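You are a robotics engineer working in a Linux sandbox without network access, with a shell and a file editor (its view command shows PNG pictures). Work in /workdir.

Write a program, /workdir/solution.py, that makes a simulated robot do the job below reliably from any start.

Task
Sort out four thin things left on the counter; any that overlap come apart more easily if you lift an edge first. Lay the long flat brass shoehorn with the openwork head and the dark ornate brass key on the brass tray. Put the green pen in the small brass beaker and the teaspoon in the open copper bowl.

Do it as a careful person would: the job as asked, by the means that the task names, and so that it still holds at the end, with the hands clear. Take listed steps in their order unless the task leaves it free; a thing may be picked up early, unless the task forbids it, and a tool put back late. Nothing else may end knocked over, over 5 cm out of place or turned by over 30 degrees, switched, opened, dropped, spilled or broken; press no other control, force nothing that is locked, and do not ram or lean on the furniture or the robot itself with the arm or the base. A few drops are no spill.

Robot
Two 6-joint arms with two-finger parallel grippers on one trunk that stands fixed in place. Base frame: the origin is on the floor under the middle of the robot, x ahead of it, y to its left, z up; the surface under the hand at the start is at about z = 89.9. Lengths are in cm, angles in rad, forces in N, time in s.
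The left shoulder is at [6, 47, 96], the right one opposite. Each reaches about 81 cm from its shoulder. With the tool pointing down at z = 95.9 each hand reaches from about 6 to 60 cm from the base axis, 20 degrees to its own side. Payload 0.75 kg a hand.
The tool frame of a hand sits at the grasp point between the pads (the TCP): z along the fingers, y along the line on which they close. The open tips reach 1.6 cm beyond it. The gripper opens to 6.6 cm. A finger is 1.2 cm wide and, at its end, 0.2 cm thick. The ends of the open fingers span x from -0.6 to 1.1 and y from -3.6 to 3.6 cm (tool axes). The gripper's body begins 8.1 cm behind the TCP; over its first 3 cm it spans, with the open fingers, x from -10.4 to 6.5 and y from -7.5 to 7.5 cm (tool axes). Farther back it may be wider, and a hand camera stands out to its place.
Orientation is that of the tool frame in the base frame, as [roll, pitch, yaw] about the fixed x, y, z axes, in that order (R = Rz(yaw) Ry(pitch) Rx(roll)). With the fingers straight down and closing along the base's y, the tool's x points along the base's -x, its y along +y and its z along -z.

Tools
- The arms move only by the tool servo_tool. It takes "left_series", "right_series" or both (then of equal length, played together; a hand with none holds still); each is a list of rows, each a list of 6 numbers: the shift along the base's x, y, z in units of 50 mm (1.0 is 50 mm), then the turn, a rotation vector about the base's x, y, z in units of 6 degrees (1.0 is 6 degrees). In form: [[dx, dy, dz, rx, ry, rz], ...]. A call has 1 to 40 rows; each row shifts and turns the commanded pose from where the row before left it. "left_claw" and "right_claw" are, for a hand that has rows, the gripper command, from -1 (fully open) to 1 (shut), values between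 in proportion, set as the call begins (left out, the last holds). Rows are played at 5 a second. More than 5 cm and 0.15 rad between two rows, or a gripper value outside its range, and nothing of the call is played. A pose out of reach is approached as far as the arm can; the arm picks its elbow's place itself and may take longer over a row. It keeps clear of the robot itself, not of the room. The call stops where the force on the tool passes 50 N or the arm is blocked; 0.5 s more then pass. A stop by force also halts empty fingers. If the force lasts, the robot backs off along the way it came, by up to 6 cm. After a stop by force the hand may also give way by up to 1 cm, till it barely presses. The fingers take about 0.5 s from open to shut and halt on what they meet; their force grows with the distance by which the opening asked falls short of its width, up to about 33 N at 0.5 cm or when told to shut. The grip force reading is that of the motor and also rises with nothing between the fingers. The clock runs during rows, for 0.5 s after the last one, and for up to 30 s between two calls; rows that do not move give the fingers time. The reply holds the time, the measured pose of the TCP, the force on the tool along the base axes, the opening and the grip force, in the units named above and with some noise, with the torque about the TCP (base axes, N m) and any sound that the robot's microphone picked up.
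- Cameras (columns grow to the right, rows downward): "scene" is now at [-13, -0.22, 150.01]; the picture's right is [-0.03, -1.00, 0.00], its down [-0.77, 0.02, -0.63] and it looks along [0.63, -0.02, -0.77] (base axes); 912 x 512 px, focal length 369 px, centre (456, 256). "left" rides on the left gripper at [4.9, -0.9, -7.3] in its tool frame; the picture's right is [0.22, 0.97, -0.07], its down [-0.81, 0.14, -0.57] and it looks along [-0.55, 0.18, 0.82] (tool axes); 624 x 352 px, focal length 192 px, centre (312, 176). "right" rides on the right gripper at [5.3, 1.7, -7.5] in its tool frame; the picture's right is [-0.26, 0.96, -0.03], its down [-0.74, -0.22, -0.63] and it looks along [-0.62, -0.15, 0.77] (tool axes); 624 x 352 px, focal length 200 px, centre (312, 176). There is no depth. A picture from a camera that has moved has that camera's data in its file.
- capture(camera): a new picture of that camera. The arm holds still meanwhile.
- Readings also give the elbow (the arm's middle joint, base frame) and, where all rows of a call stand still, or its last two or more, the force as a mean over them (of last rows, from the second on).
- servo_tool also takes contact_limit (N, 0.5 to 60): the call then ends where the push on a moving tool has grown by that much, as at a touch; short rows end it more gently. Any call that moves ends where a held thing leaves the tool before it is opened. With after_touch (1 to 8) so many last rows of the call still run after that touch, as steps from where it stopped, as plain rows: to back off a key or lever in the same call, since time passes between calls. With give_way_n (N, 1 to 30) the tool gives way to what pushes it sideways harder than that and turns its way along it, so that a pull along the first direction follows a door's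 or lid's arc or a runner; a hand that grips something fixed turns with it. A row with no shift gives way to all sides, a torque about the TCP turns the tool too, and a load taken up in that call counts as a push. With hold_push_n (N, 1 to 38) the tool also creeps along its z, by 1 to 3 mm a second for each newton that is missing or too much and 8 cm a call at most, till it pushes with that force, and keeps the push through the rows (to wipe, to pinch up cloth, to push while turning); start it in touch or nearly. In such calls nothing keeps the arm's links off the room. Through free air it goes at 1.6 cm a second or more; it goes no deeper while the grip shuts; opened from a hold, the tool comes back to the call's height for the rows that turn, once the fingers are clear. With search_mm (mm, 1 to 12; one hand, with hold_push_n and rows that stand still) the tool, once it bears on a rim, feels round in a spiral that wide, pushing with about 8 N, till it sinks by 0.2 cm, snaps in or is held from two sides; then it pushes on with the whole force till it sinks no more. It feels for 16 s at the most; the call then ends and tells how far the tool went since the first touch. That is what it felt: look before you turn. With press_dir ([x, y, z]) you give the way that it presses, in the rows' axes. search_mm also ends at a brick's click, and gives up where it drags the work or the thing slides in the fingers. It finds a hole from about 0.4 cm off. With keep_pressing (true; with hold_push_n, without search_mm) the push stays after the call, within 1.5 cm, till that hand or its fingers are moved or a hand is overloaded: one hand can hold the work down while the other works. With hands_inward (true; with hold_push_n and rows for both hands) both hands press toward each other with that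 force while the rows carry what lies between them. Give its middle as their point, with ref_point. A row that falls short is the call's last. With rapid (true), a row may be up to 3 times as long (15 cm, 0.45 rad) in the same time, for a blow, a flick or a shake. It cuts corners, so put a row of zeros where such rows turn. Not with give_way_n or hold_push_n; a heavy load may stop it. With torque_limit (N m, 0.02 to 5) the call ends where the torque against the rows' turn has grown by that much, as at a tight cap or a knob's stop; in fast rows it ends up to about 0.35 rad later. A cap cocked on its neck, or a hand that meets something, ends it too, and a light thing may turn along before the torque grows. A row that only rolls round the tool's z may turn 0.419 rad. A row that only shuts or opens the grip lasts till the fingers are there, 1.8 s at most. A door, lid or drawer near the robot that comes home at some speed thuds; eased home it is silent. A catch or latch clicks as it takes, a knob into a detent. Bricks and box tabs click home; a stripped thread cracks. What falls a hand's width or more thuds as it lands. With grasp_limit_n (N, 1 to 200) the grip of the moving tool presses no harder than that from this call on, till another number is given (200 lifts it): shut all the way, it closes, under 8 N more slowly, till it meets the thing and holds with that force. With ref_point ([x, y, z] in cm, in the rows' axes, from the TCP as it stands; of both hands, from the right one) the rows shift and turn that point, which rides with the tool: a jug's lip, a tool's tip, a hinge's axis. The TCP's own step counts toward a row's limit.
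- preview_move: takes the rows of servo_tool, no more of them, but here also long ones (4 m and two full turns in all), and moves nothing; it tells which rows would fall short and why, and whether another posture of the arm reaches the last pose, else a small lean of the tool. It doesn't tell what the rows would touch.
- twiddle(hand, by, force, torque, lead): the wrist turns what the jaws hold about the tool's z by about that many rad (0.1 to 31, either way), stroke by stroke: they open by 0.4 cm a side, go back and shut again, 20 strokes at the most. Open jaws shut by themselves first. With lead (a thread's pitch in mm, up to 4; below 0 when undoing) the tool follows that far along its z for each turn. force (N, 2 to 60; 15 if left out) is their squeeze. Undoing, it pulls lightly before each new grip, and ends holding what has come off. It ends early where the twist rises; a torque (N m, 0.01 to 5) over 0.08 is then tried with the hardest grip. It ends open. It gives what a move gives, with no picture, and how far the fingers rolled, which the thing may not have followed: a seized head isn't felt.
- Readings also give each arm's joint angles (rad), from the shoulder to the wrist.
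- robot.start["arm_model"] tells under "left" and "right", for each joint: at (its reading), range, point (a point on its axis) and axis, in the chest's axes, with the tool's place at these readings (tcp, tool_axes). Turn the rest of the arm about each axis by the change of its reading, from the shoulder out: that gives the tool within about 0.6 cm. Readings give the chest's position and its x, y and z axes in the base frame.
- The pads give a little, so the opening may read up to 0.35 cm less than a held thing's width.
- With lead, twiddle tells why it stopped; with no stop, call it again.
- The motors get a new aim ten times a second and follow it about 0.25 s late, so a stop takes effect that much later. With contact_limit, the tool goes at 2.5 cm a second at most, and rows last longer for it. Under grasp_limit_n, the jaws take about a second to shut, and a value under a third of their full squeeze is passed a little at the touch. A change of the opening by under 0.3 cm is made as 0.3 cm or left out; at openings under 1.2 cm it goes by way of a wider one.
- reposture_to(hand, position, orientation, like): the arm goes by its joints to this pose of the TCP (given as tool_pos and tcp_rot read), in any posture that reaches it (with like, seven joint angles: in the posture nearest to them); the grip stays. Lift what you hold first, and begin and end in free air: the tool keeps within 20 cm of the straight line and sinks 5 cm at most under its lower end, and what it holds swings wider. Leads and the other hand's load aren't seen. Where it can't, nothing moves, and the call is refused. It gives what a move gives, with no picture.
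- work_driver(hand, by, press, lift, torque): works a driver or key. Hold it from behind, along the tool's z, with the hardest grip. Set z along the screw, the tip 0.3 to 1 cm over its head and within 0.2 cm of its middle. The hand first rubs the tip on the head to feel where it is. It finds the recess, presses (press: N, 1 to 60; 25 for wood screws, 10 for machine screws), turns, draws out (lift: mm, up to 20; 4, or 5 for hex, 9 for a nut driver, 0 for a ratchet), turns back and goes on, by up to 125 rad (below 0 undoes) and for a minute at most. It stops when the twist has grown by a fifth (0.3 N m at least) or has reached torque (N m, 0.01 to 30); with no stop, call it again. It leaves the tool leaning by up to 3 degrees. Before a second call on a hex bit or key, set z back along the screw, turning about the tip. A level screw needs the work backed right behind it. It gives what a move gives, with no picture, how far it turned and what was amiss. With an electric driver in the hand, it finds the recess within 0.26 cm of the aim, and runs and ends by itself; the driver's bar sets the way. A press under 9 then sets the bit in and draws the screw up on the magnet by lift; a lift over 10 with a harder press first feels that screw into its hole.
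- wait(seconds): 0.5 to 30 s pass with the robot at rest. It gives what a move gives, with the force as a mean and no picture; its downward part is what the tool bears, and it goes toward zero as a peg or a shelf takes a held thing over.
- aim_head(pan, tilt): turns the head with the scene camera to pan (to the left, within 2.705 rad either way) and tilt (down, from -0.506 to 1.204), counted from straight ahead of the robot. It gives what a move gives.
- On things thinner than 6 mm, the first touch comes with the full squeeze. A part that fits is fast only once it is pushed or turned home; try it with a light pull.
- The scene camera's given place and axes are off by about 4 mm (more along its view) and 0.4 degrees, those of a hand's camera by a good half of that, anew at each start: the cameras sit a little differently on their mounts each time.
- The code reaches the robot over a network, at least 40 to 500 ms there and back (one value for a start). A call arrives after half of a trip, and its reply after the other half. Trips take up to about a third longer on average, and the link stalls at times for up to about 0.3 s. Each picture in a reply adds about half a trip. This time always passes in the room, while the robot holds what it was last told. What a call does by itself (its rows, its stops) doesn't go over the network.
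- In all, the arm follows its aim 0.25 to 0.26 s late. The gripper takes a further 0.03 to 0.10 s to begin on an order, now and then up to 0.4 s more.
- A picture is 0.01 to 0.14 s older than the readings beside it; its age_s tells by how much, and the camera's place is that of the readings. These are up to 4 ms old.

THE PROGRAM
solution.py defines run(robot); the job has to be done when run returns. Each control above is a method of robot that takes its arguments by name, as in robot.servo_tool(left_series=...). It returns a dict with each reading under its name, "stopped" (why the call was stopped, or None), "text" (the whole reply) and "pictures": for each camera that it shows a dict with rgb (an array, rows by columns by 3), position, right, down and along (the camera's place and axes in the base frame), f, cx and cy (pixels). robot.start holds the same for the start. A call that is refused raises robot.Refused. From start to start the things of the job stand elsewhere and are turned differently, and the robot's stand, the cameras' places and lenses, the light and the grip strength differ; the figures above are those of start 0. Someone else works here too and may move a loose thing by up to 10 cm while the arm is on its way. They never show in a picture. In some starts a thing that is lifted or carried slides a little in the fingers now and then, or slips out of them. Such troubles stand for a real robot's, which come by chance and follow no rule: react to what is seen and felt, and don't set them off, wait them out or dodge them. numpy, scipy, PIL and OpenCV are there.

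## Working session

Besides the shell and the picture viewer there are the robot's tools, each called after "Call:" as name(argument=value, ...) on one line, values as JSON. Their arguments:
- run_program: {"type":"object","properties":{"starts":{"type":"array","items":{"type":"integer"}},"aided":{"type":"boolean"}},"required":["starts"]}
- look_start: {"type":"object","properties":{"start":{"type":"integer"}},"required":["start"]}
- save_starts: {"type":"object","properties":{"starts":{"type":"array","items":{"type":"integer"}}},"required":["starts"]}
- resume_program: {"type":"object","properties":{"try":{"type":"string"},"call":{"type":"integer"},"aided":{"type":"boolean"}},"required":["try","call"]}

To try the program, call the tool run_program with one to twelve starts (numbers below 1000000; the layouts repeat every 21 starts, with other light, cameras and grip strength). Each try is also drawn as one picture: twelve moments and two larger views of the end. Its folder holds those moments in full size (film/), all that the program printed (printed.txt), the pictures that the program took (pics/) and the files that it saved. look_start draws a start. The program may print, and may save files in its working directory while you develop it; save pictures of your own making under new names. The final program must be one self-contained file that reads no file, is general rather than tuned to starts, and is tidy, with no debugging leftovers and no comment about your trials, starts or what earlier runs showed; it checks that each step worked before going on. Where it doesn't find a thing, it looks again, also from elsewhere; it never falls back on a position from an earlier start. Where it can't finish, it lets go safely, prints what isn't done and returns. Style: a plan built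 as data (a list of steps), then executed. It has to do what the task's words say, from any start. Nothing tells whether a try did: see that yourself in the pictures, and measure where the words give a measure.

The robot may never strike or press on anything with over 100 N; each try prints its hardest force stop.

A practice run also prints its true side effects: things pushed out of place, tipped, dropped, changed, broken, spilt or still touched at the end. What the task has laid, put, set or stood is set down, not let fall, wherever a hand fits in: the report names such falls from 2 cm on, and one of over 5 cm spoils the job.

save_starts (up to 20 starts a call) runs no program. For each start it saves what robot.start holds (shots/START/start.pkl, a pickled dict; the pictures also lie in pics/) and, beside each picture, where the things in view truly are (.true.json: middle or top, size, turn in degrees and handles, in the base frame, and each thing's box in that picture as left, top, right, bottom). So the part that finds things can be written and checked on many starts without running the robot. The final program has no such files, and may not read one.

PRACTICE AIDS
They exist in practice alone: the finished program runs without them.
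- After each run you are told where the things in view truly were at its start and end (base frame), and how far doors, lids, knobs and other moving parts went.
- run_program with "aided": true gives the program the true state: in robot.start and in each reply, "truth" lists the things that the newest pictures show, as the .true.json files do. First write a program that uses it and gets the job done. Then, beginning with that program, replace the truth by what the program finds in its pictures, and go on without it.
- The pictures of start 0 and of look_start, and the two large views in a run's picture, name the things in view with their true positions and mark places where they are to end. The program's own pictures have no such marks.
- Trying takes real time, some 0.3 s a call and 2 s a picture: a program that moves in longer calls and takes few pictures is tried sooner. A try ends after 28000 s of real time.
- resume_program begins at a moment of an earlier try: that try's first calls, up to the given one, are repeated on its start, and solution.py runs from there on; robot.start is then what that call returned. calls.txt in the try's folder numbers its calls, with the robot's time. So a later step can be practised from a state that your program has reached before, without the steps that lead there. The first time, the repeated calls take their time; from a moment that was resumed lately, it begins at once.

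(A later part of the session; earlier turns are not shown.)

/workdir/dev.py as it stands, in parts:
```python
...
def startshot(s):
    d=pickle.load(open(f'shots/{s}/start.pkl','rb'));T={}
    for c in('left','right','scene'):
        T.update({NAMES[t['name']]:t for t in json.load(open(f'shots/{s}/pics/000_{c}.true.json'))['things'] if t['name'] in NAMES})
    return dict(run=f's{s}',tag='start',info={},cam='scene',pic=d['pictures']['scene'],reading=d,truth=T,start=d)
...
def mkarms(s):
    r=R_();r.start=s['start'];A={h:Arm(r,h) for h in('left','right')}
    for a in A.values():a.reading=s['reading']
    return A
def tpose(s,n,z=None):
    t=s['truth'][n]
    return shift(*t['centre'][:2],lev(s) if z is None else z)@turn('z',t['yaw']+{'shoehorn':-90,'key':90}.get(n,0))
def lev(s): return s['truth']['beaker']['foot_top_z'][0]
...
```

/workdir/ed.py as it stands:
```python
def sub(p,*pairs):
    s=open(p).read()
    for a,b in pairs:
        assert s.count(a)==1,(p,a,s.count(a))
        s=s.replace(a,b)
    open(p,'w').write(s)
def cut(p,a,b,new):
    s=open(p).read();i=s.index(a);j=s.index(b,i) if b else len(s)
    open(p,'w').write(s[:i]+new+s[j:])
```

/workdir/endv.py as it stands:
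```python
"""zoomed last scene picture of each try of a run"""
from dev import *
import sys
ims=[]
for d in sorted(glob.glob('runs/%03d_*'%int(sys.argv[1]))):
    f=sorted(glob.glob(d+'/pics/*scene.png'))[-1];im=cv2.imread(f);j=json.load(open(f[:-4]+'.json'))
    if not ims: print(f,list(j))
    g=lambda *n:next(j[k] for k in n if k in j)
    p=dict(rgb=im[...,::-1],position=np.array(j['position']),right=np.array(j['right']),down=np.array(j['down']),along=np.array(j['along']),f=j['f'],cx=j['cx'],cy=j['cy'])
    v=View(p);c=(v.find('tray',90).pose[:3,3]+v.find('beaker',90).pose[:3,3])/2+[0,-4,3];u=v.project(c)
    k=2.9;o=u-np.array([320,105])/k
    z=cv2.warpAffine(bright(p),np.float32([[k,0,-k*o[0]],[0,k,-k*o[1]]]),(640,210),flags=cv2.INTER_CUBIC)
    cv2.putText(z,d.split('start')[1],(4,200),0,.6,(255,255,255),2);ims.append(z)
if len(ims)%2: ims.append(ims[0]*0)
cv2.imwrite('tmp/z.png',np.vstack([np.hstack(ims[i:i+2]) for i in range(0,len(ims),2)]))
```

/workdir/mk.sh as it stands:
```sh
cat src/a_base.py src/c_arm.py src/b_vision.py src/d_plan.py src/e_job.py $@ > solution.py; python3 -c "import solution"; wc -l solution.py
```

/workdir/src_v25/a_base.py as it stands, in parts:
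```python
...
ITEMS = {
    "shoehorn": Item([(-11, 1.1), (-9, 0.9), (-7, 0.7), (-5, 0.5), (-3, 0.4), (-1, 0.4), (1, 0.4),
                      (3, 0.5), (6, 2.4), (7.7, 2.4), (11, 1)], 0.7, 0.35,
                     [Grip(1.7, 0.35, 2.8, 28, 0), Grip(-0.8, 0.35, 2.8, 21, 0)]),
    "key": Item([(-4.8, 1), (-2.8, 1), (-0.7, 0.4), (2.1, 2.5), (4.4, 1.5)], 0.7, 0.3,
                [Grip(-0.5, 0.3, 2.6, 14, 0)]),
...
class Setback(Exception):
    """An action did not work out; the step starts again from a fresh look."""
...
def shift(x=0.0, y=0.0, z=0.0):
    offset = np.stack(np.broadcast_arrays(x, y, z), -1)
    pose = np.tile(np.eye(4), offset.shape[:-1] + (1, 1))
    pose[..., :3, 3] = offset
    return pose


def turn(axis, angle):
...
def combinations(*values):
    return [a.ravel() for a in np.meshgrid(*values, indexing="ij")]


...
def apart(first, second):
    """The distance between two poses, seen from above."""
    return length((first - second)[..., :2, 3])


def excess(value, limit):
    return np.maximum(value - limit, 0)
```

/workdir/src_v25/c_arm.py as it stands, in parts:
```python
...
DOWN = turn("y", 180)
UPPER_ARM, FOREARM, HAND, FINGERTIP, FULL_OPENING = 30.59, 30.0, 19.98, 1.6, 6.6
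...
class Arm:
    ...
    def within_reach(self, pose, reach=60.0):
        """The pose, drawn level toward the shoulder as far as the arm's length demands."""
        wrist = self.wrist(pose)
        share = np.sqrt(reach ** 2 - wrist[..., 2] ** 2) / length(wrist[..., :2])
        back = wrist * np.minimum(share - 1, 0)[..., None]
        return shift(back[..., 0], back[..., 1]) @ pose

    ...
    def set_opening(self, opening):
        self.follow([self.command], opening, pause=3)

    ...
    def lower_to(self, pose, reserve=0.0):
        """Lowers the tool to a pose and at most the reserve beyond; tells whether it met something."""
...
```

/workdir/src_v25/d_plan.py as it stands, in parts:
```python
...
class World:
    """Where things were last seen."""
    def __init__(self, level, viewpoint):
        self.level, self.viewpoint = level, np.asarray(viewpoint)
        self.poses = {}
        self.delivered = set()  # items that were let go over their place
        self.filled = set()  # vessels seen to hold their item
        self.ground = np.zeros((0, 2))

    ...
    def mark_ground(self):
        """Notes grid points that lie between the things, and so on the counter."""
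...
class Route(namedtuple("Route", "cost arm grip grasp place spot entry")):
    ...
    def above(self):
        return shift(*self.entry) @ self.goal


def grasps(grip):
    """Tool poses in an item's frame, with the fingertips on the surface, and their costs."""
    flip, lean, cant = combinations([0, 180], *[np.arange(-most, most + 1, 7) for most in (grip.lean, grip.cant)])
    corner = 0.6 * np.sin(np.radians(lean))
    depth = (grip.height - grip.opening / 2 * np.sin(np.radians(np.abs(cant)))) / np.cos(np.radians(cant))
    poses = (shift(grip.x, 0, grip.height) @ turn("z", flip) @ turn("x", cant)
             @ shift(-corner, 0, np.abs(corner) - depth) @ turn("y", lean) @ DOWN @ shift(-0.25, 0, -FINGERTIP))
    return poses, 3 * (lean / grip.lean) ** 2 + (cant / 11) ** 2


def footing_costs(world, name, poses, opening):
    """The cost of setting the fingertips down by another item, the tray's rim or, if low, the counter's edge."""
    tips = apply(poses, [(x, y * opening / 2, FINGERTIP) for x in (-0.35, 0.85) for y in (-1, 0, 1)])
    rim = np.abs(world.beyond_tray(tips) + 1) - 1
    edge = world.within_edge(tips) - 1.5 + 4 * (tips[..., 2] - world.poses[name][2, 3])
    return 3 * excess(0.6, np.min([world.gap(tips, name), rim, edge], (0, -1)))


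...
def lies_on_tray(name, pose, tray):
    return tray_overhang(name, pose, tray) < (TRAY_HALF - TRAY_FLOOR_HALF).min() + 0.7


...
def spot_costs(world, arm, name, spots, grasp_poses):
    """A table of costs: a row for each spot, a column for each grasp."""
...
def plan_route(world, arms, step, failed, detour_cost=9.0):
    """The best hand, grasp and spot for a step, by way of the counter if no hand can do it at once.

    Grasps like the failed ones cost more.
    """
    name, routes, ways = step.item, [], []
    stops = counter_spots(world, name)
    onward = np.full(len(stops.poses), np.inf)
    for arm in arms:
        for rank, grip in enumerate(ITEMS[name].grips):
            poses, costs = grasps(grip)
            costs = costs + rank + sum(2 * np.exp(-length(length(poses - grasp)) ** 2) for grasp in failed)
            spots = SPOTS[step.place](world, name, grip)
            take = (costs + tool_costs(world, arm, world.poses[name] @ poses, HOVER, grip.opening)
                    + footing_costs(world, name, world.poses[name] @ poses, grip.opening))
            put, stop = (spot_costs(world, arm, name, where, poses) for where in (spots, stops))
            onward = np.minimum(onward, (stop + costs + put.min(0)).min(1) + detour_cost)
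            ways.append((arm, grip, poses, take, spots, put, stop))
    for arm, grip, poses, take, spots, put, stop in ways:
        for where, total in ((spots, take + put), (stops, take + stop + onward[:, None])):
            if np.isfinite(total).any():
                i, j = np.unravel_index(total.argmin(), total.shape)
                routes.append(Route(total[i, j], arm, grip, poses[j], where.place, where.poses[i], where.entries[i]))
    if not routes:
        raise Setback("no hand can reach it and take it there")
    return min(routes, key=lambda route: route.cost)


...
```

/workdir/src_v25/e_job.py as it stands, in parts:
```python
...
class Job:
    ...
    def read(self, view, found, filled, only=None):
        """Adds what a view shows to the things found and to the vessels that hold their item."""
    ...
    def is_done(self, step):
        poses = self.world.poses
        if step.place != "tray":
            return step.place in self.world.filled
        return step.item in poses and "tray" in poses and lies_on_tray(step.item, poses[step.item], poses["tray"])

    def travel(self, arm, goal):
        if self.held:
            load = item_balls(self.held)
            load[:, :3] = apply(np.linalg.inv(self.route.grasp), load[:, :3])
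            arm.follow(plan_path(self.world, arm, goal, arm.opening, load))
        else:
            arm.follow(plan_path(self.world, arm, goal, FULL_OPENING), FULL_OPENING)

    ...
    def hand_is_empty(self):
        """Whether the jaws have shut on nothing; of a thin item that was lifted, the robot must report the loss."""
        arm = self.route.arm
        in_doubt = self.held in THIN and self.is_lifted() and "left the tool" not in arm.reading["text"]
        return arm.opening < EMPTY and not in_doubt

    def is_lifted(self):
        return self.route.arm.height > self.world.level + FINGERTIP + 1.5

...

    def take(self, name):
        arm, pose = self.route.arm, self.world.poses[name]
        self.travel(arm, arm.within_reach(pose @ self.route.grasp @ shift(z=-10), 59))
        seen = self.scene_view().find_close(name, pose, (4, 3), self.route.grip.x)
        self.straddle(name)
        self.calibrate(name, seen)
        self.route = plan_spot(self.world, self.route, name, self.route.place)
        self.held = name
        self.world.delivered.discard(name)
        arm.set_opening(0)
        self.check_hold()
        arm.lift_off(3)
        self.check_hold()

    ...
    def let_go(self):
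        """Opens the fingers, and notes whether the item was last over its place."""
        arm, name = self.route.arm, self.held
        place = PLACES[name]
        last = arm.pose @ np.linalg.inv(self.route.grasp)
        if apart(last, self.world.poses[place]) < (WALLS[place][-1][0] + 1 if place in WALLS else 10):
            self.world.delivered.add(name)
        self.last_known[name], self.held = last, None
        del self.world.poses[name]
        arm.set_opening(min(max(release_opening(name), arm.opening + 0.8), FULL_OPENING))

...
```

```bash
cd /workdir && cp solution.py solution_v26.py && cp -r src src_v26 && python endv.py 26 && sed -n 36,62p runs/026_start218/calls.txt | cut -c1-150
```

```text
runs/026_start20/pics/203_scene.png ['position', 'right', 'down', 'along', 'f', 'cx', 'cy', 'age_s']
36 80.4 s servo_tool
37 81.7 s servo_tool
38 83.0 s servo_tool
39 84.2 s servo_tool
40 84.5 s capture
41 87.1 s servo_tool
42 88.8 s servo_tool
43 90.7 s servo_tool
44 94.3 s servo_tool
45 96.1 s servo_tool
46 98.0 s servo_tool
47 99.8 s servo_tool
48 102.0 s servo_tool
49 108.3 s servo_tool
50 108.7 s capture
51 117.9 s capture
52 127.8 s capture
53 137.4 s capture
54 146.3 s capture
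55 155.8 s capture
56 165.1 s capture
57 174.3 s capture
58 185.6 s servo_tool
59 185.9 s capture
60 186.5 s capture
61 189.5 s servo_tool
62 189.8 s capture
```

View /workdir/tmp/z.png

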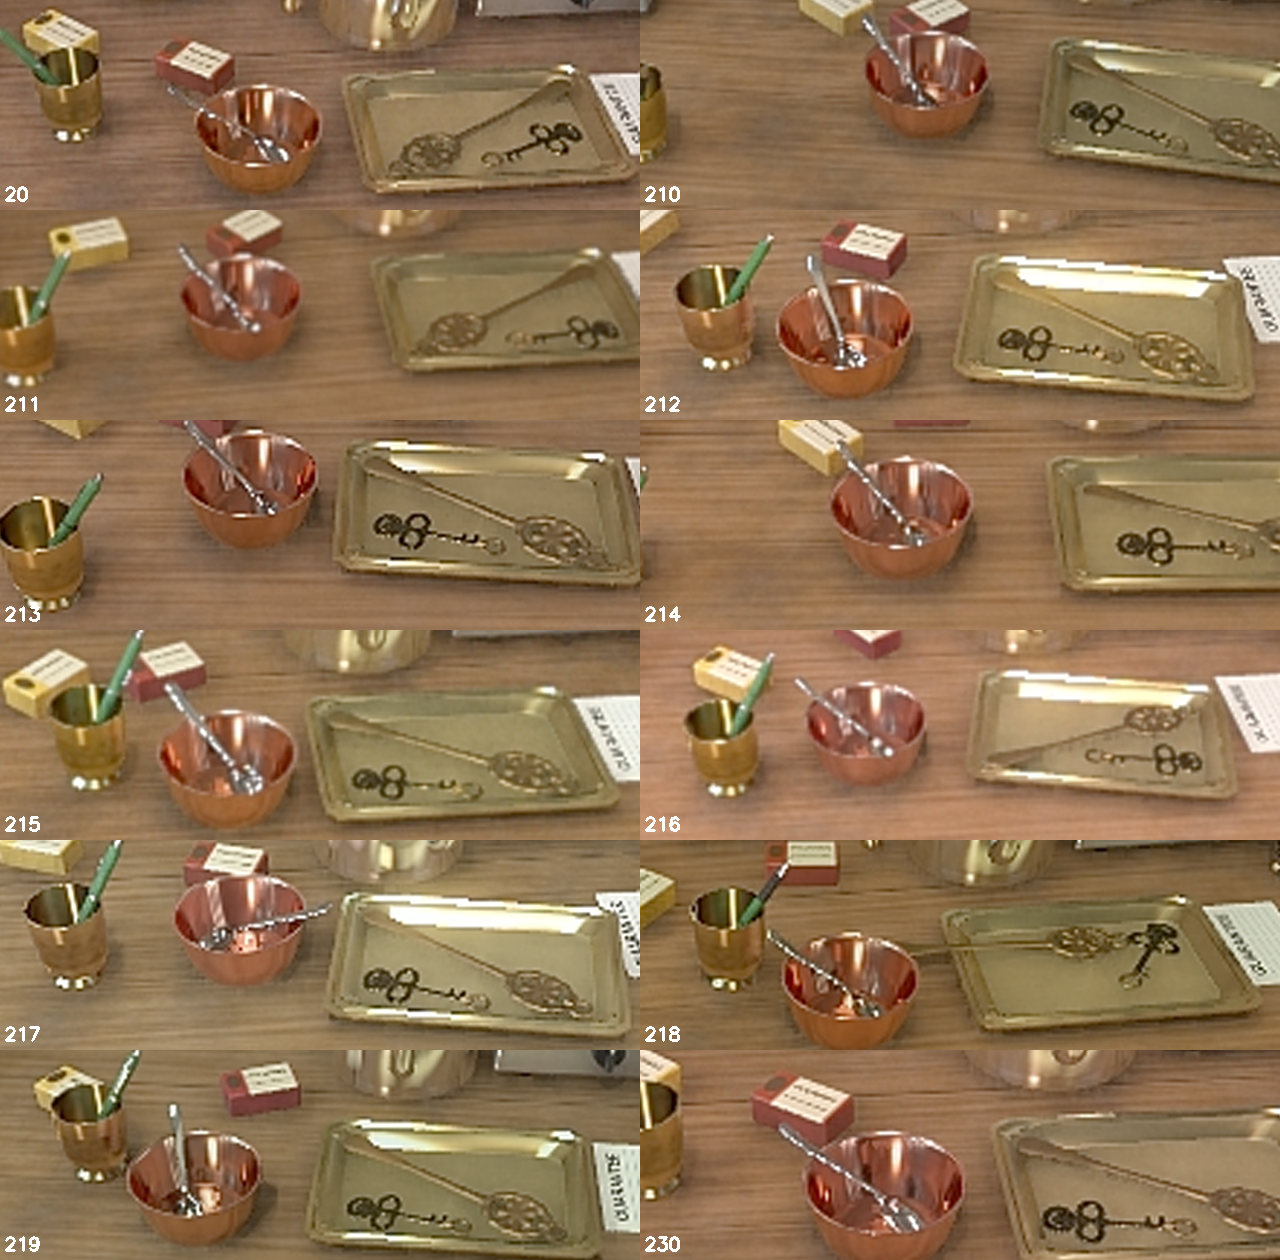

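```bash
cd /workdir && python - <<'E'
from ed import *
cut('src/d_plan.py','def grasps(grip)','def footing_costs','''WEAK = 25.0  # the cost of a grasp that slants more than its grip allows, so that it is a last resort


def grasps(grip):
    """Tool poses in an item's frame, with the fingertips on the surface, and their costs."""
    flip, lean, cant = combinations([0, 180], np.arange(-42, 43, 7), np.arange(-35, 36, 7))
    corner = 0.6 * np.sin(np.radians(lean))
    depth = (grip.height - grip.opening / 2 * np.sin(np.radians(np.abs(cant)))) / np.cos(np.radians(cant))
    poses = (shift(grip.x, 0, grip.height) @ turn("z", flip) @ turn("x", cant)
             @ shift(-corner, 0, np.abs(corner) - depth) @ turn("y", lean) @ DOWN @ shift(-0.25, 0, -FINGERTIP))
    beyond = excess(np.abs(lean), grip.lean) + excess(np.abs(cant), grip.cant)
    return poses, 3 * np.minimum((lean / grip.lean) ** 2, 1) + (cant / 11) ** 2 + WEAK * (beyond > 0) + beyond / 7


''')
sub('src/d_plan.py',
('''            put, stop = (spot_costs(''','''            useful = (costs < WEAK) | (take < np.sort(take)[12])
            poses, costs, take = poses[useful], costs[useful], take[useful]
            put, stop = (spot_costs('''),
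('''        self.filled = set()  # vessels''','''        self.fallen = set()  # items that slipped from the fingers and have not been set down since
        self.filled = set()  # vessels'''))
sub('src/e_job.py',
('''        return step.item in poses and "tray" in poses and lies_on_tray(step.item, poses[step.item], poses["tray"])
''','''        at_rest = poses.keys() - self.world.fallen
        return set(step) <= at_rest and lies_on_tray(step.item, poses[step.item], poses["tray"])
'''),
('''    def take(self, name):
''','''    def pinch(self, name):
        """Shuts the jaws. Strongly canted ones lift off the surface as they shut, and are lowered again halfway."""
        arm, grasp = self.route.arm, self.route.grasp
        if abs(grasp[2, 1]) > np.sin(np.radians(self.route.grip.cant + 1)):
            arm.set_opening(ITEMS[name].width + 0.7)
            arm.lower_to(self.world.poses[name] @ grasp, reserve=1.0)
        arm.set_opening(0)

    def take(self, name):
'''),
('''        self.world.delivered.discard(name)
        arm.set_opening(0)
''','''        self.world.delivered.discard(name)
        self.pinch(name)
'''),
('''        """Opens the fingers, and notes whether the item was last over its place."""
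        arm, name = self.route.arm, self.held
''','''        """Opens the fingers, and notes whether the item had fallen and whether it was last over its place."""
        arm, name = self.route.arm, self.held
        if not self.hand_is_empty():
            self.world.fallen.discard(name)
        elif self.is_lifted():
            self.world.fallen.add(name)
'''))
sub('src/e_job.py',('''        at_rest = poses.keys() - self.world.fallen
        return set(step) <= at_rest and lies_on_tray(step.item, poses[step.item], poses["tray"])
''','''        if step.item in self.world.fallen or not set(step) <= poses.keys():
            return False
        return lies_on_tray(step.item, poses[step.item], poses["tray"])
'''))
s=open('src/b_vision.py').read().replace('trials','samples');open('src/b_vision.py','w').write(s)
E
cat > src/z_drop.py <<'E'


# ================= development only: opens the hand once over the tray, to exercise picking up from there
PLAN=PLAN[:2]
_bring=Job.bring;_DR=set()
def _dropping(j):
    if j.route.place=='tray' and j.held not in _DR:
        _DR.add(j.held);arm=j.route.arm
        rng=np.random.default_rng(int(abs(arm.height)*100))
        g=j.route.above.copy();c=shift(*g[:3,3])
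        j.travel(arm,arm.within_reach(shift(*rng.uniform(-3,1,1),*rng.uniform(-2,2,1),3)@c@turn('z',rng.uniform(-25,25))@np.linalg.inv(c)@g,59))
        arm.set_opening(3);arm.set_opening(0)
        raise Setback('test drop')
    return _bring(j)
Job.bring=_dropping
E
sh mk.sh src/z_spy.py; (timeout 500 python mock.py 1 | tail -5) & (timeout 500 python mock.py 6,slip | tail -8); wait
cat > t38.py <<'E'
"""can things that fell on or near the tray be taken again?"""
from dev import *
import time
rng=np.random.default_rng(0);out=Counter();tm=0
for st in range(20):
    s=startshot(st);A=list(mkarms(s).values());P0={k:tpose(s,k) for k in s['truth']}
    W=World(lev(s),s['pic']['position']);W.poses=dict(P0);W.mark_ground();line='%2d'%st
    for step in PLAN[:2]:
        for i in range(3):
            W.poses=dict(P0);n=step.item
            W.poses[n]=p=shift(*(P0['tray'][:2,3]+rng.uniform([-6,-5],[3,7])),lev(s)+.4)@turn('z',rng.uniform(0,360))
            if st==8 and i==0 and n=='shoehorn': W.poses[n]=p=shift(69.5,-20,lev(s)+.4)@turn('z',99)
            t=time.process_time()
            try:
                r=plan_route(W,A,step,[]);g=p@r.grasp;k='weak' if r.cost>WEAK else 'sound'
                line+=' |%s d%.0f %s%s %2.0f l%+3.0f c%+3.0f'%(n[0],apart(p,shift(*A[1].shoulder)),r.arm.side[0],r.place[0],r.cost,np.degrees(np.arcsin(g[2,0])),np.degrees(np.arcsin(g[2,1])))
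            except Setback: k='fail';line+=' |%s d%.0f ---------------'%(n[0],apart(p,shift(*A[1].shoulder)))
            out[n,k]+=1;tm=max(tm,time.process_time()-t)
    print(line,flush=True)
print(out,tm)
E
timeout 500 python t38.py
```

```text
1211 solution.py
Done: shoehorn to the tray
Done: key to the tray
Done: pen to the beaker
Done: teaspoon to the bowl
  calls 171 inside {'pen': 'beaker', 'teaspoon': 'bowl'} [0.4, 0.0] 4s
The key: it is not between the fingers
  [slip key]
The key: it is not between the fingers
Done: shoehorn to the tray
Done: key to the tray
Done: pen to the beaker
Done: teaspoon to the bowl
  calls 255 inside {'pen': 'beaker', 'teaspoon': 'bowl'} [0.4, -0.1] 7s
 0 |s d59 rt  2 l-21 c +0 |s d56 rt  2 l+14 c +0 |s d60 rt  1 l-14 c +0 |k d63 rt 30 l-28 c +0 |k d60 rt 29 l -0 c+14 |k d57 rt  3 l -7 c +0
 1 |s d63 rt  5 l-28 c +0 |s d62 rt  5 l+21 c +0 |s d65 rt 30 l+35 c +0 |k d69 rt 37 l+34 c+14 |k d66 rt 31 l-35 c +0 |k d67 rt 37 l -0 c-28
 2 |s d67 rt 37 l-34 c+14 |s d64 rt 33 l +7 c+21 |s d64 rt 33 l +7 c-21 |k d65 rt 31 l-35 c +0 |k d63 rt 37 l +7 c+21 |k d65 rt 31 l-28 c +0
 3 |s d57 rt  1 l-14 c +0 |s d61 rt  3 l-28 c +0 |s d58 rt  2 l-21 c +0 |k d60 rt  6 l+14 c +0 |k d61 rt 30 l -0 c-14 |k d58 rt  5 l+14 c +0
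 4 |s d62 rt  2 l+21 c +0 |s d60 rt  3 l+21 c +0 |s d64 rt 32 l+20 c+14 |k d60 rt 30 l -0 c+14 |k d61 rt 30 l+28 c +0 |k d62 rt 32 l +7 c+14
 5 |s d70 rt 36 l-42 c +7 |s d70 rt 39 l+32 c-21 |s d64 rt 34 l+13 c-21 |k d67 rt 36 l+34 c+14 |k d69 rt 41 l+18 c+28 |k d64 rt 33 l-35 c +7
 6 |s d61 rt  6 l-21 c +0 |s d61 rt  4 l-28 c +0 |s d65 rt 33 l+35 c -7 |k d62 rt  9 l-14 c +0 |k d61 rt 30 l-28 c +0 |k d62 rt 32 l +7 c+14
 7 |s d66 rt 31 l-35 c +0 |s d64 rt  3 l-28 c +0 |s d68 rt 39 l+18 c+28 |k d67 rt 32 l-35 c +0 |k d68 rt 33 l-35 c +0 |k d68 rt 32 l-35 c +0
 8 |s d69 rt 42 l +6 c+35 |s d66 rt 37 l +6 c-28 |s d59 rt  4 l-21 c +0 |k d64 rt 34 l+35 c +7 |k d66 rt 37 l+34 c-14 |k d59 rt  6 l+14 c +0
 9 |s d70 rt 39 l+18 c+28 |s d64 rt 33 l +7 c-21 |s d69 rt 41 l -0 c+35 |k d69 rt 35 l+35 c +7 |k d71 rt 41 l-40 c-14 |k d73 rt 47 l+23 c+35
10 |s d59 rt  2 l-21 c +0 |s d61 rt  3 l-21 c +0 |s d60 rt  1 l-14 c +0 |k d57 rt  2 l -7 c +0 |k d56 rt  1 l -7 c +0 |k d56 rt  2 l +7 c +0
11 |s d69 rt 41 l -0 c+35 |s d63 rt  7 l+28 c +0 |s d66 rt 33 l+35 c +0 |k d61 rt 32 l +7 c+14 |k d61 rt  6 l-14 c +0 |k d64 rt 35 l +7 c-21
12 |s d61 rt 30 l+21 c -7 |s d63 rt  4 l-28 c +0 |s d53 rt  1 l -0 c +0 |k d60 rt  4 l+14 c +0 |k d59 rt  5 l+14 c +0 |k d58 rt 28 l -0 c +7
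13 |s d58 rt  3 l-21 c +0 |s d63 rt  5 l+28 c +0 |s d62 rt 30 l-14 c-14 |k d63 rt 30 l-28 c +0 |k d65 rt 30 l-28 c +0 |k d63 rt 32 l -0 c+21
14 |s d66 rt  4 l+28 c +0 |s d62 rt  3 l-28 c +0 |s d63 rt 32 l +7 c+21 |k d60 rt 29 l +7 c +7 |k d59 rt  4 l-14 c +0 |k d56 rt  2 l -7 c +0
15 |s d62 rt  3 l-28 c +0 |s d61 rt  3 l-28 c +0 |s d60 rt  2 l-21 c +0 |k d61 rt 30 l +7 c+14 |k d61 rt 30 l -0 c-14 |k d58 rt  5 l+14 c +0
16 |s d61 rt  5 l+28 c +0 |s d59 rt  7 l+21 c +0 |s d63 rt  4 l-28 c +0 |k d67 rt 40 l -0 c+35 |k d66 rt 31 l-35 c +0 |k d65 rt 36 l -0 c+28
17 |s d61 rt  3 l-28 c +0 |s d56 rt  1 l-14 c +0 |s d60 rt  1 l-14 c +0 |k d57 rt  4 l +7 c +0 |k d58 rt  4 l-14 c +0 |k d61 rt  5 l-14 c +0
18 |s d63 rt 30 l+35 c +0 |s d63 rt 32 l +7 c-21 |s d64 rt  3 l-28 c +0 |k d56 rt  6 l +7 c +0 |k d64 rt 34 l +7 c+21 |k d60 rt 30 l +7 c+14
19 |s d67 rt  6 l+28 c +0 |s d60 rt  7 l-21 c +0 |s d66 rt 35 l+35 c -7 |k d62 rt 32 l+28 c +7 |k d61 rt 31 l +7 c+14 |k d68 rt 40 l+12 c+28
Counter({('key', 'weak'): 42, ('shoehorn', 'sound'): 36, ('shoehorn', 'weak'): 24, ('key', 'sound'): 18}) 1.041396761
```

```bash
cd /workdir && sh mk.sh src/z_drop.py src/z_spy.py; grep -n "solution\|exec\|import" mock.py | head
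```

```text
1226 solution.py
2:import sys,pickle,json,numpy as np,types,time
3:S=types.ModuleType('S');exec(''.join(open(f'src/{f}.py').read() for f in('a_base','c_arm','b_vision','d_plan','e_job')),S.__dict__)
4:from dev import startshot,tpose,lev,Rot,shift,turn,apply,length,heading
```

Call:
run_program(starts=[232,236,238,239,240,242], aided=true)

```text
start 232: the program ran to its end; ended at 465 s after 251 calls; force stops 0; side effects: brass shoehorn was dropped, not set down; brass big key was dropped, not set down; brass big key was let fall 8 cm into its place; brass shoehorn was let fall 7 cm into its place; picture: runs/027_start232/film.png
truly, at the start (base frame, cm): brass big key middle [49.1, -23.4, 89.7], turned -83.0 degrees; tarnished brass tray middle [67.7, -24.6, 90.2], turned -85.0 degrees; teaspoon middle [54.2, -9.2, 90.2], turned -83.0 degrees; copper weighing bowl middle [64.8, 2.1, 92.0], turned 83.0 degrees; brass shoehorn middle [48.2, -11.1, 89.7], turned -3.0 degrees; pen middle [34.4, 16.5, 90.0], turned -87.0 degrees; brass beaker middle [58.8, 22.2, 93.2], turned 84.0 degrees; coin middle [51.3, 64.0, 89.6], turned -83.0 degrees; gift card middle [31.7, 75.2, 89.5], turned -3.0 degrees; card reader enter key middle [53.6, 69.2, 91.9], slid to -0.0 (shut 0.0, open 0.2); coin middle [55.2, 65.0, 89.6], turned -83.0 degrees
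truly, at the end (base frame, cm): brass big key middle [64.6, -21.3, 90.0], turned 0.0 degrees; tarnished brass tray middle [68.6, -25.3, 90.2], turned -84.0 degrees; teaspoon middle [54.2, -9.2, 90.2], turned -83.0 degrees; copper weighing bowl middle [64.8, 2.1, 92.0], turned 83.0 degrees; brass shoehorn middle [68.8, -24.8, 90.3], turned -24.0 degrees; pen middle [34.4, 16.5, 90.0], turned -87.0 degrees; brass beaker middle [58.8, 22.2, 93.2], turned 84.0 degrees; coin middle [51.3, 64.0, 89.6], turned -83.0 degrees; gift card middle [31.7, 75.2, 89.5], turned -3.0 degrees; card reader enter key middle [53.6, 69.2, 91.9], slid to -0.0 (shut 0.0, open 0.2); coin middle [55.2, 65.0, 89.6], turned -83.0 degrees; card reader cancel key middle [52.7, 72.3, 91.9], slid to -0.0 (shut 0.0, open 0.2)
truly, parts that move: card reader enter key slides from 0 (shut) to 2 (open) mm: -0 at the start, -0 to -0 on the way, -0 at the end; card reader cancel key slides from 0 (shut) to 2 (open) mm: -0 at the start, -0 to -0 on the way, -0 at the end; shop scale tare button slides from 0 (shut) to 2 (open) mm: -0 at the start, -0 to -0 on the way, -0 at the end; left stock cupboard door turns from 0 (shut) to 108 (open) degrees: 0 at the start, 0 to 0 on the way, 0 at the end; counter kettle bail turns from 0 (shut) to 70 (open) degrees: 0 at the start, 0 to 0 on the way, 0 at the end; left hot plate heat dial turns from 210 (shut) to 0 (open) degrees: 210 at the start, 210 to 210 on the way, 210 at the end; right stock cupboard door turns from 0 (shut) to 108 (open) degrees: 0 at the start, 0 to 0 on the way, 0 at the end
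The shoehorn: test drop
The shoehorn: stopped in row 4 (right hand): the held thing left the tool; the commanded pose is now the measured one
The key: test drop
Taking the hands clear: a pose was out of reach
The key: it is not between the fingers
Done: shoehorn to the tray
Done: key to the tray

start 236: the program ran to its end; ended at 333 s after 193 calls; force stops 0; side effects: brass big key was dropped, not set down; brass big key was let fall 7 cm into its place; picture: runs/027_start236/film.png
truly, at the start (base frame, cm): brass big key middle [46.0, -18.8, 91.2], turned -86.0 degrees; tarnished brass tray middle [64.8, -19.5, 91.7], turned -86.0 degrees; teaspoon middle [51.7, -4.9, 91.6], turned -86.0 degrees; copper weighing bowl middle [59.7, 1.1, 93.4], turned -80.0 degrees; brass shoehorn middle [45.6, -6.5, 91.2], turned -6.0 degrees; pen middle [40.7, 9.4, 91.4], turned 53.0 degrees; brass beaker middle [62.7, 13.2, 94.7], turned -13.0 degrees
truly, at the end (base frame, cm): brass big key middle [61.0, -15.3, 91.5], turned -7.0 degrees; tarnished brass tray middle [64.8, -19.5, 91.7], turned -86.0 degrees; teaspoon middle [51.7, -4.9, 91.6], turned -86.0 degrees; copper weighing bowl middle [59.7, 1.1, 93.4], turned -80.0 degrees; brass shoehorn middle [65.2, -19.0, 91.7], turned -26.0 degrees; pen middle [40.7, 9.4, 91.4], turned 53.0 degrees; brass beaker middle [62.7, 13.2, 94.7], turned -13.0 degrees; coin middle [52.2, 68.3, 91.0], turned 94.0 degrees; gift card middle [33.2, 80.5, 91.0], turned -6.0 degrees; coin middle [56.2, 69.1, 91.0], turned 94.0 degrees; card reader enter key middle [54.8, 73.4, 93.4], slid to -0.0 (shut 0.0, open 0.2); card reader cancel key middle [54.1, 76.6, 93.4], slid to -0.0 (shut 0.0, open 0.2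); card reader five key middle [57.6, 75.7, 94.0], slid to -0.0 (shut 0.0, open 0.2)
truly, parts that move: card reader enter key slides from 0 (shut) to 2 (open) mm: -0 at the start, -0 to -0 on the way, -0 at the end; card reader cancel key slides from 0 (shut) to 2 (open) mm: -0 at the start, -0 to -0 on the way, -0 at the end; card reader five key slides from 0 (shut) to 2 (open) mm: -0 at the start, -0 to -0 on the way, -0 at the end; right stock cupboard door turns from 0 (shut) to 108 (open) degrees: 0 at the start, 0 to 0 on the way, 0 at the end; counter kettle bail turns from 0 (shut) to 70 (open) degrees: 0 at the start, 0 to 0 on the way, 0 at the end; left hot plate heat dial turns from 210 (shut) to 0 (open) degrees: 210 at the start, 210 to 210 on the way, 210 at the end
The shoehorn: stopped in row 5 (right hand): the held thing left the tool; the commanded pose is now the measured one
The shoehorn: stopped in row 8 (right hand): the held thing left the tool; the commanded pose is now the measured one
The key: test drop
Done: shoehorn to the tray
Done: key to the tray

start 238: the program ran to its end; ended at 577 s after 291 calls; force stops 0; side effects: brass big key was dropped, not set down; brass shoehorn was dropped, not set down; brass big key was let fall 9 cm into its place; brass shoehorn was let fall 7 cm into its place; picture: runs/027_start238/film.png
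truly, at the start (base frame, cm): brass big key middle [44.7, -10.7, 90.2], turned -86.0 degrees; tarnished brass tray middle [61.6, -11.7, 90.7], turned -96.0 degrees; teaspoon middle [50.4, 3.3, 90.7], turned -86.0 degrees; copper weighing bowl middle [63.7, 9.6, 92.5], turned 115.0 degrees; brass shoehorn middle [44.2, 1.6, 90.2], turned -6.0 degrees; pen middle [34.5, 17.0, 90.5], turned 16.0 degrees; brass beaker middle [61.2, 24.3, 93.7], turned -168.0 degrees
truly, at the end (base frame, cm): brass big key middle [63.2, -15.3, 90.5], turned -25.0 degrees; tarnished brass tray middle [60.9, -11.1, 90.7], turned -100.0 degrees; teaspoon middle [50.4, 3.3, 90.7], turned -86.0 degrees; copper weighing bowl middle [63.7, 10.0, 92.5], turned 116.0 degrees; brass shoehorn middle [60.7, -9.8, 91.1], turned -30.0 degrees; pen middle [34.5, 17.0, 90.5], turned 16.0 degrees; brass beaker middle [61.2, 24.3, 93.7], turned -168.0 degrees; coin middle [50.6, 76.5, 90.1], turned -86.0 degrees
truly, parts that move: right stock cupboard door turns from 0 (shut) to 108 (open) degrees: 0 at the start, 0 to 0 on the way, 0 at the end; counter kettle bail turns from 0 (shut) to 70 (open) degrees: 0 at the start, 0 to 0 on the way, 0 at the end; left hot plate heat dial turns from 210 (shut) to 0 (open) degrees: 210 at the start, 210 to 210 on the way, 210 at the end; right hot plate heat dial turns from 210 (shut) to 0 (open) degrees: 210 at the start, 210 to 210 on the way, 210 at the end
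The shoehorn: stopped in row 5 (right hand): the held thing left the tool; the commanded pose is now the measured one
The shoehorn: stopped in row 5 (right hand): the held thing left the tool; the commanded pose is now the measured one
The shoehorn: stopped in row 4 (right hand): the held thing left the tool; the commanded pose is now the measured one
The shoehorn: test drop
The key: it is not where it was seen
The key: test drop
Done: shoehorn to the tray
Done: key to the tray

start 239: the program ran to its end; ended at 591 s after 333 calls; force stops 0; side effects: brass big key was dropped, not set down; picture: runs/027_start239/film.png
truly, at the start (base frame, cm): brass big key middle [48.7, -27.6, 90.7], turned -83.0 degrees; tarnished brass tray middle [67.5, -27.4, 91.2], turned -83.0 degrees; teaspoon middle [53.9, -13.4, 91.1], turned -83.0 degrees; copper weighing bowl middle [60.2, -4.5, 92.9], turned -86.0 degrees; brass shoehorn middle [47.8, -15.3, 90.7], turned -3.0 degrees; pen middle [33.5, -6.0, 90.9], turned 84.0 degrees; brass beaker middle [66.3, 6.1, 94.2], turned 121.0 degrees; gift card middle [31.9, 71.1, 90.5], turned -3.0 degrees; coin middle [51.3, 59.8, 90.5], turned -83.0 degrees; card reader enter key middle [53.7, 64.9, 92.9], slid to -0.0 (shut 0.0, open 0.2); coin middle [55.3, 60.7, 90.5], turned -83.0 degrees; card reader cancel key middle [52.9, 68.1, 92.9], slid to -0.0 (shut 0.0, open 0.2); card reader five key middle [56.4, 67.3, 93.5], slid to -0.0 (shut 0.0, open 0.2)
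truly, at the end (base frame, cm): brass big key middle [69.3, -23.3, 91.0], turned -35.0 degrees; tarnished brass tray middle [67.7, -27.2, 91.2], turned -84.0 degrees; teaspoon middle [53.9, -13.4, 91.1], turned -83.0 degrees; copper weighing bowl middle [60.2, -4.5, 92.9], turned -86.0 degrees; brass shoehorn middle [63.9, -27.2, 91.7], turned -28.0 degrees; pen middle [33.5, -6.0, 90.9], turned 84.0 degrees; brass beaker middle [66.3, 6.1, 94.2], turned 121.0 degrees; gift card middle [31.9, 71.1, 90.5], turned -3.0 degrees; coin middle [51.3, 59.8, 90.5], turned -83.0 degrees; card reader enter key middle [53.7, 64.9, 92.9], slid to -0.0 (shut 0.0, open 0.2); coin middle [55.3, 60.7, 90.5], turned -83.0 degrees; card reader cancel key middle [52.9, 68.1, 92.9], slid to -0.0 (shut 0.0, open 0.2); card reader five key middle [56.4, 67.3, 93.5], slid to -0.0 (shut 0.0, open 0.2)
truly, parts that move: card reader enter key slides from 0 (shut) to 2 (open) mm: -0 at the start, -0 to -0 on the way, -0 at the end; card reader cancel key slides from 0 (shut) to 2 (open) mm: -0 at the start, -0 to -0 on the way, -0 at the end; card reader five key slides from 0 (shut) to 2 (open) mm: -0 at the start, -0 to -0 on the way, -0 at the end; right stock cupboard door turns from 0 (shut) to 108 (open) degrees: 0 at the start, 0 to 0 on the way, 0 at the end; counter kettle bail turns from 0 (shut) to 70 (open) degrees: 0 at the start, 0 to 0 on the way, 0 at the end; left hot plate heat dial turns from 210 (shut) to 0 (open) degrees: 210 at the start, 210 to 210 on the way, 210 at the end; shop scale tare button slides from 0 (shut) to 2 (open) mm: -0 at the start, -0 to -0 on the way, -0 at the end; spray bottle trigger turns from 0 (shut) to 20 (open) degrees: -0 at the start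, -0 to -0 on the way, -0 at the end
The shoehorn: test drop
The key: test drop
The key: it is not between the fingers
The key: it is not between the fingers
The key: it is not between the fingers
The key: it is not between the fingers
The shoehorn: it is not where it was seen
The shoehorn: it is not where it was seen
The shoehorn: it is not where it was seen
The shoehorn: it is not where it was seen
Done: shoehorn to the tray
Done: key to the tray

start 240: the program ran to its end; ended at 429 s after 226 calls; force stops 0; side effects: brass shoehorn was let fall 4 cm into its place; picture: runs/027_start240/film.png
truly, at the start (base frame, cm): brass big key middle [43.6, -6.5, 89.3], turned -95.0 degrees; tarnished brass tray middle [62.1, -10.0, 89.8], turned -95.0 degrees; teaspoon middle [51.5, 6.4, 89.7], turned -95.0 degrees; copper weighing bowl middle [59.1, 13.4, 91.5], turned -79.0 degrees; brass shoehorn middle [45.1, 5.7, 89.3], turned -15.0 degrees; pen middle [36.6, 25.5, 89.5], turned 82.0 degrees; brass beaker middle [65.8, 23.7, 92.8], turned -153.0 degrees
truly, at the end (base frame, cm): brass big key middle [60.6, -4.9, 89.6], turned 150.0 degrees; tarnished brass tray middle [62.2, -9.2, 89.8], turned -95.0 degrees; teaspoon middle [52.2, 6.5, 89.7], turned -89.0 degrees; copper weighing bowl middle [59.1, 13.4, 91.5], turned -79.0 degrees; brass shoehorn middle [62.6, -8.8, 89.9], turned 145.0 degrees; pen middle [36.6, 25.5, 89.5], turned 82.0 degrees; brass beaker middle [65.8, 23.7, 92.8], turned -153.0 degrees; steel teapot lid middle [60.7, -64.1, 100.3], turned 25.0 degrees; mug middle [62.9, -49.2, 93.8], turned 105.0 degrees; steel teapot middle [60.7, -64.1, 94.5], turned 25.0 degrees; top right unit drawer middle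 [49.0, -56.1, 76.9], slid to 0.0 (shut 0.0, open 47.5)
truly, parts that move: top right unit drawer slides from 0 (shut) to 475 (open) mm: 0 at the start, 0 to 0 on the way, 0 at the end; counter samovar tap key turns from 0 (shut) to 90 (open) degrees: 0 at the start, 0 to 0 on the way, 0 at the end; left stock cupboard door turns from 0 (shut) to 108 (open) degrees: 0 at the start, 0 to 0 on the way, 0 at the end; counter kettle bail turns from 0 (shut) to 70 (open) degrees: 0 at the start, 0 to 0 on the way, 0 at the end; left hot plate heat dial turns from 210 (shut) to 0 (open) degrees: 210 at the start, 210 to 210 on the way, 210 at the end; right stock cupboard door turns from 0 (shut) to 108 (open) degrees: 0 at the start, 0 to 0 on the way, 0 at the end; right hot plate heat dial turns from 210 (shut) to 0 (open) degrees: 210 at the start, 210 to 210 on the way, 210 at the end
The shoehorn: test drop
The key: test drop
The key: it is not between the fingers
Done: shoehorn to the tray
Done: key to the tray

start 242: the program ran to its end; ended at 792 s after 406 calls; force stops 1, the hardest at 50 N; side effects: brass big key was dropped, not set down; brass shoehorn was dropped, not set down; brass big key was let fall 8 cm into its place; brass shoehorn was let fall 7 cm into its place; picture: runs/027_start242/film.png
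truly, at the start (base frame, cm): brass big key middle [46.2, -16.9, 91.0], turned -84.0 degrees; tarnished brass tray middle [64.3, -17.6, 91.5], turned -87.0 degrees; teaspoon middle [51.4, -2.8, 91.5], turned -84.0 degrees; copper weighing bowl middle [58.6, 5.3, 93.2], turned -88.0 degrees; brass shoehorn middle [45.3, -4.7, 91.0], turned -4.0 degrees; pen middle [41.5, 14.6, 91.2], turned 41.0 degrees; brass beaker middle [62.5, 15.2, 94.5], turned 168.0 degrees
truly, at the end (base frame, cm): brass big key middle [65.2, -13.5, 91.3], turned -32.0 degrees; tarnished brass tray middle [64.4, -17.8, 91.5], turned -85.0 degrees; teaspoon middle [51.4, -2.8, 91.5], turned -84.0 degrees; copper weighing bowl middle [58.6, 5.3, 93.2], turned -88.0 degrees; brass shoehorn middle [64.5, -17.3, 91.6], turned -24.0 degrees; pen middle [41.5, 14.6, 91.2], turned 41.0 degrees; brass beaker middle [62.5, 15.2, 94.5], turned 168.0 degrees; coin middle [49.1, 70.4, 90.9], turned -84.0 degrees; coin middle [53.0, 71.4, 90.9], turned -84.0 degrees; card reader enter key middle [51.5, 75.6, 93.2], slid to -0.0 (shut 0.0, open 0.2); gift card middle [29.7, 81.8, 90.8], turned -4.0 degrees; card reader cancel key middle [50.6, 78.7, 93.2], slid to -0.0 (shut 0.0, open 0.2); card reader five key middle [54.2, 78.0, 93.8], slid to -0.0 (shut 0.0, open 0.2)
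truly, parts that move: card reader five key slides from 0 (shut) to 2 (open) mm: -0 at the start, -0 to -0 on the way, -0 at the end; card reader enter key slides from 0 (shut) to 2 (open) mm: -0 at the start, -0 to -0 on the way, -0 at the end; card reader cancel key slides from 0 (shut) to 2 (open) mm: -0 at the start, -0 to -0 on the way, -0 at the end; shop scale tare button slides from 0 (shut) to 2 (open) mm: -0 at the start, -0 to -0 on the way, -0 at the end; right stock cupboard door turns from 0 (shut) to 108 (open) degrees: 0 at the start, 0 to 0 on the way, 0 at the end; left hot plate heat dial turns from 210 (shut) to 0 (open) degrees: 210 at the start, 210 to 210 on the way, 210 at the end; counter kettle bail turns from 0 (shut) to 70 (open) degrees: 0 at the start, 0 to 0 on the way, 0 at the end; till cash key slides from 0 (shut) to 2 (open) mm: -0 at the start, -0 to -0 on the way, -0 at the end
The shoehorn: test drop
The key: test drop
The key: it is not between the fingers
The key: it is not between the fingers
The key: the fingers did not get round it
The key: it is not between the fingers
The key: it is not between the fingers
The key: a pose was out of reach
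The key: it is not where it was seen
The shoehorn: stopped in row 3 (left hand): the force on the tool passed its limit at 50 N (the readings are from after the stop); the commanded pose is now the measured one
The shoehorn: it is not where it was seen
The shoehorn: it is not where it was seen
The shoehorn: it is not where it was seen
The shoehorn: no hand can reach it and take it there
The shoehorn: no hand can reach it and take it there
The key: it lies out of reach for this grasp
Not done: shoehorn to the tray
Not done: key to the tray
```

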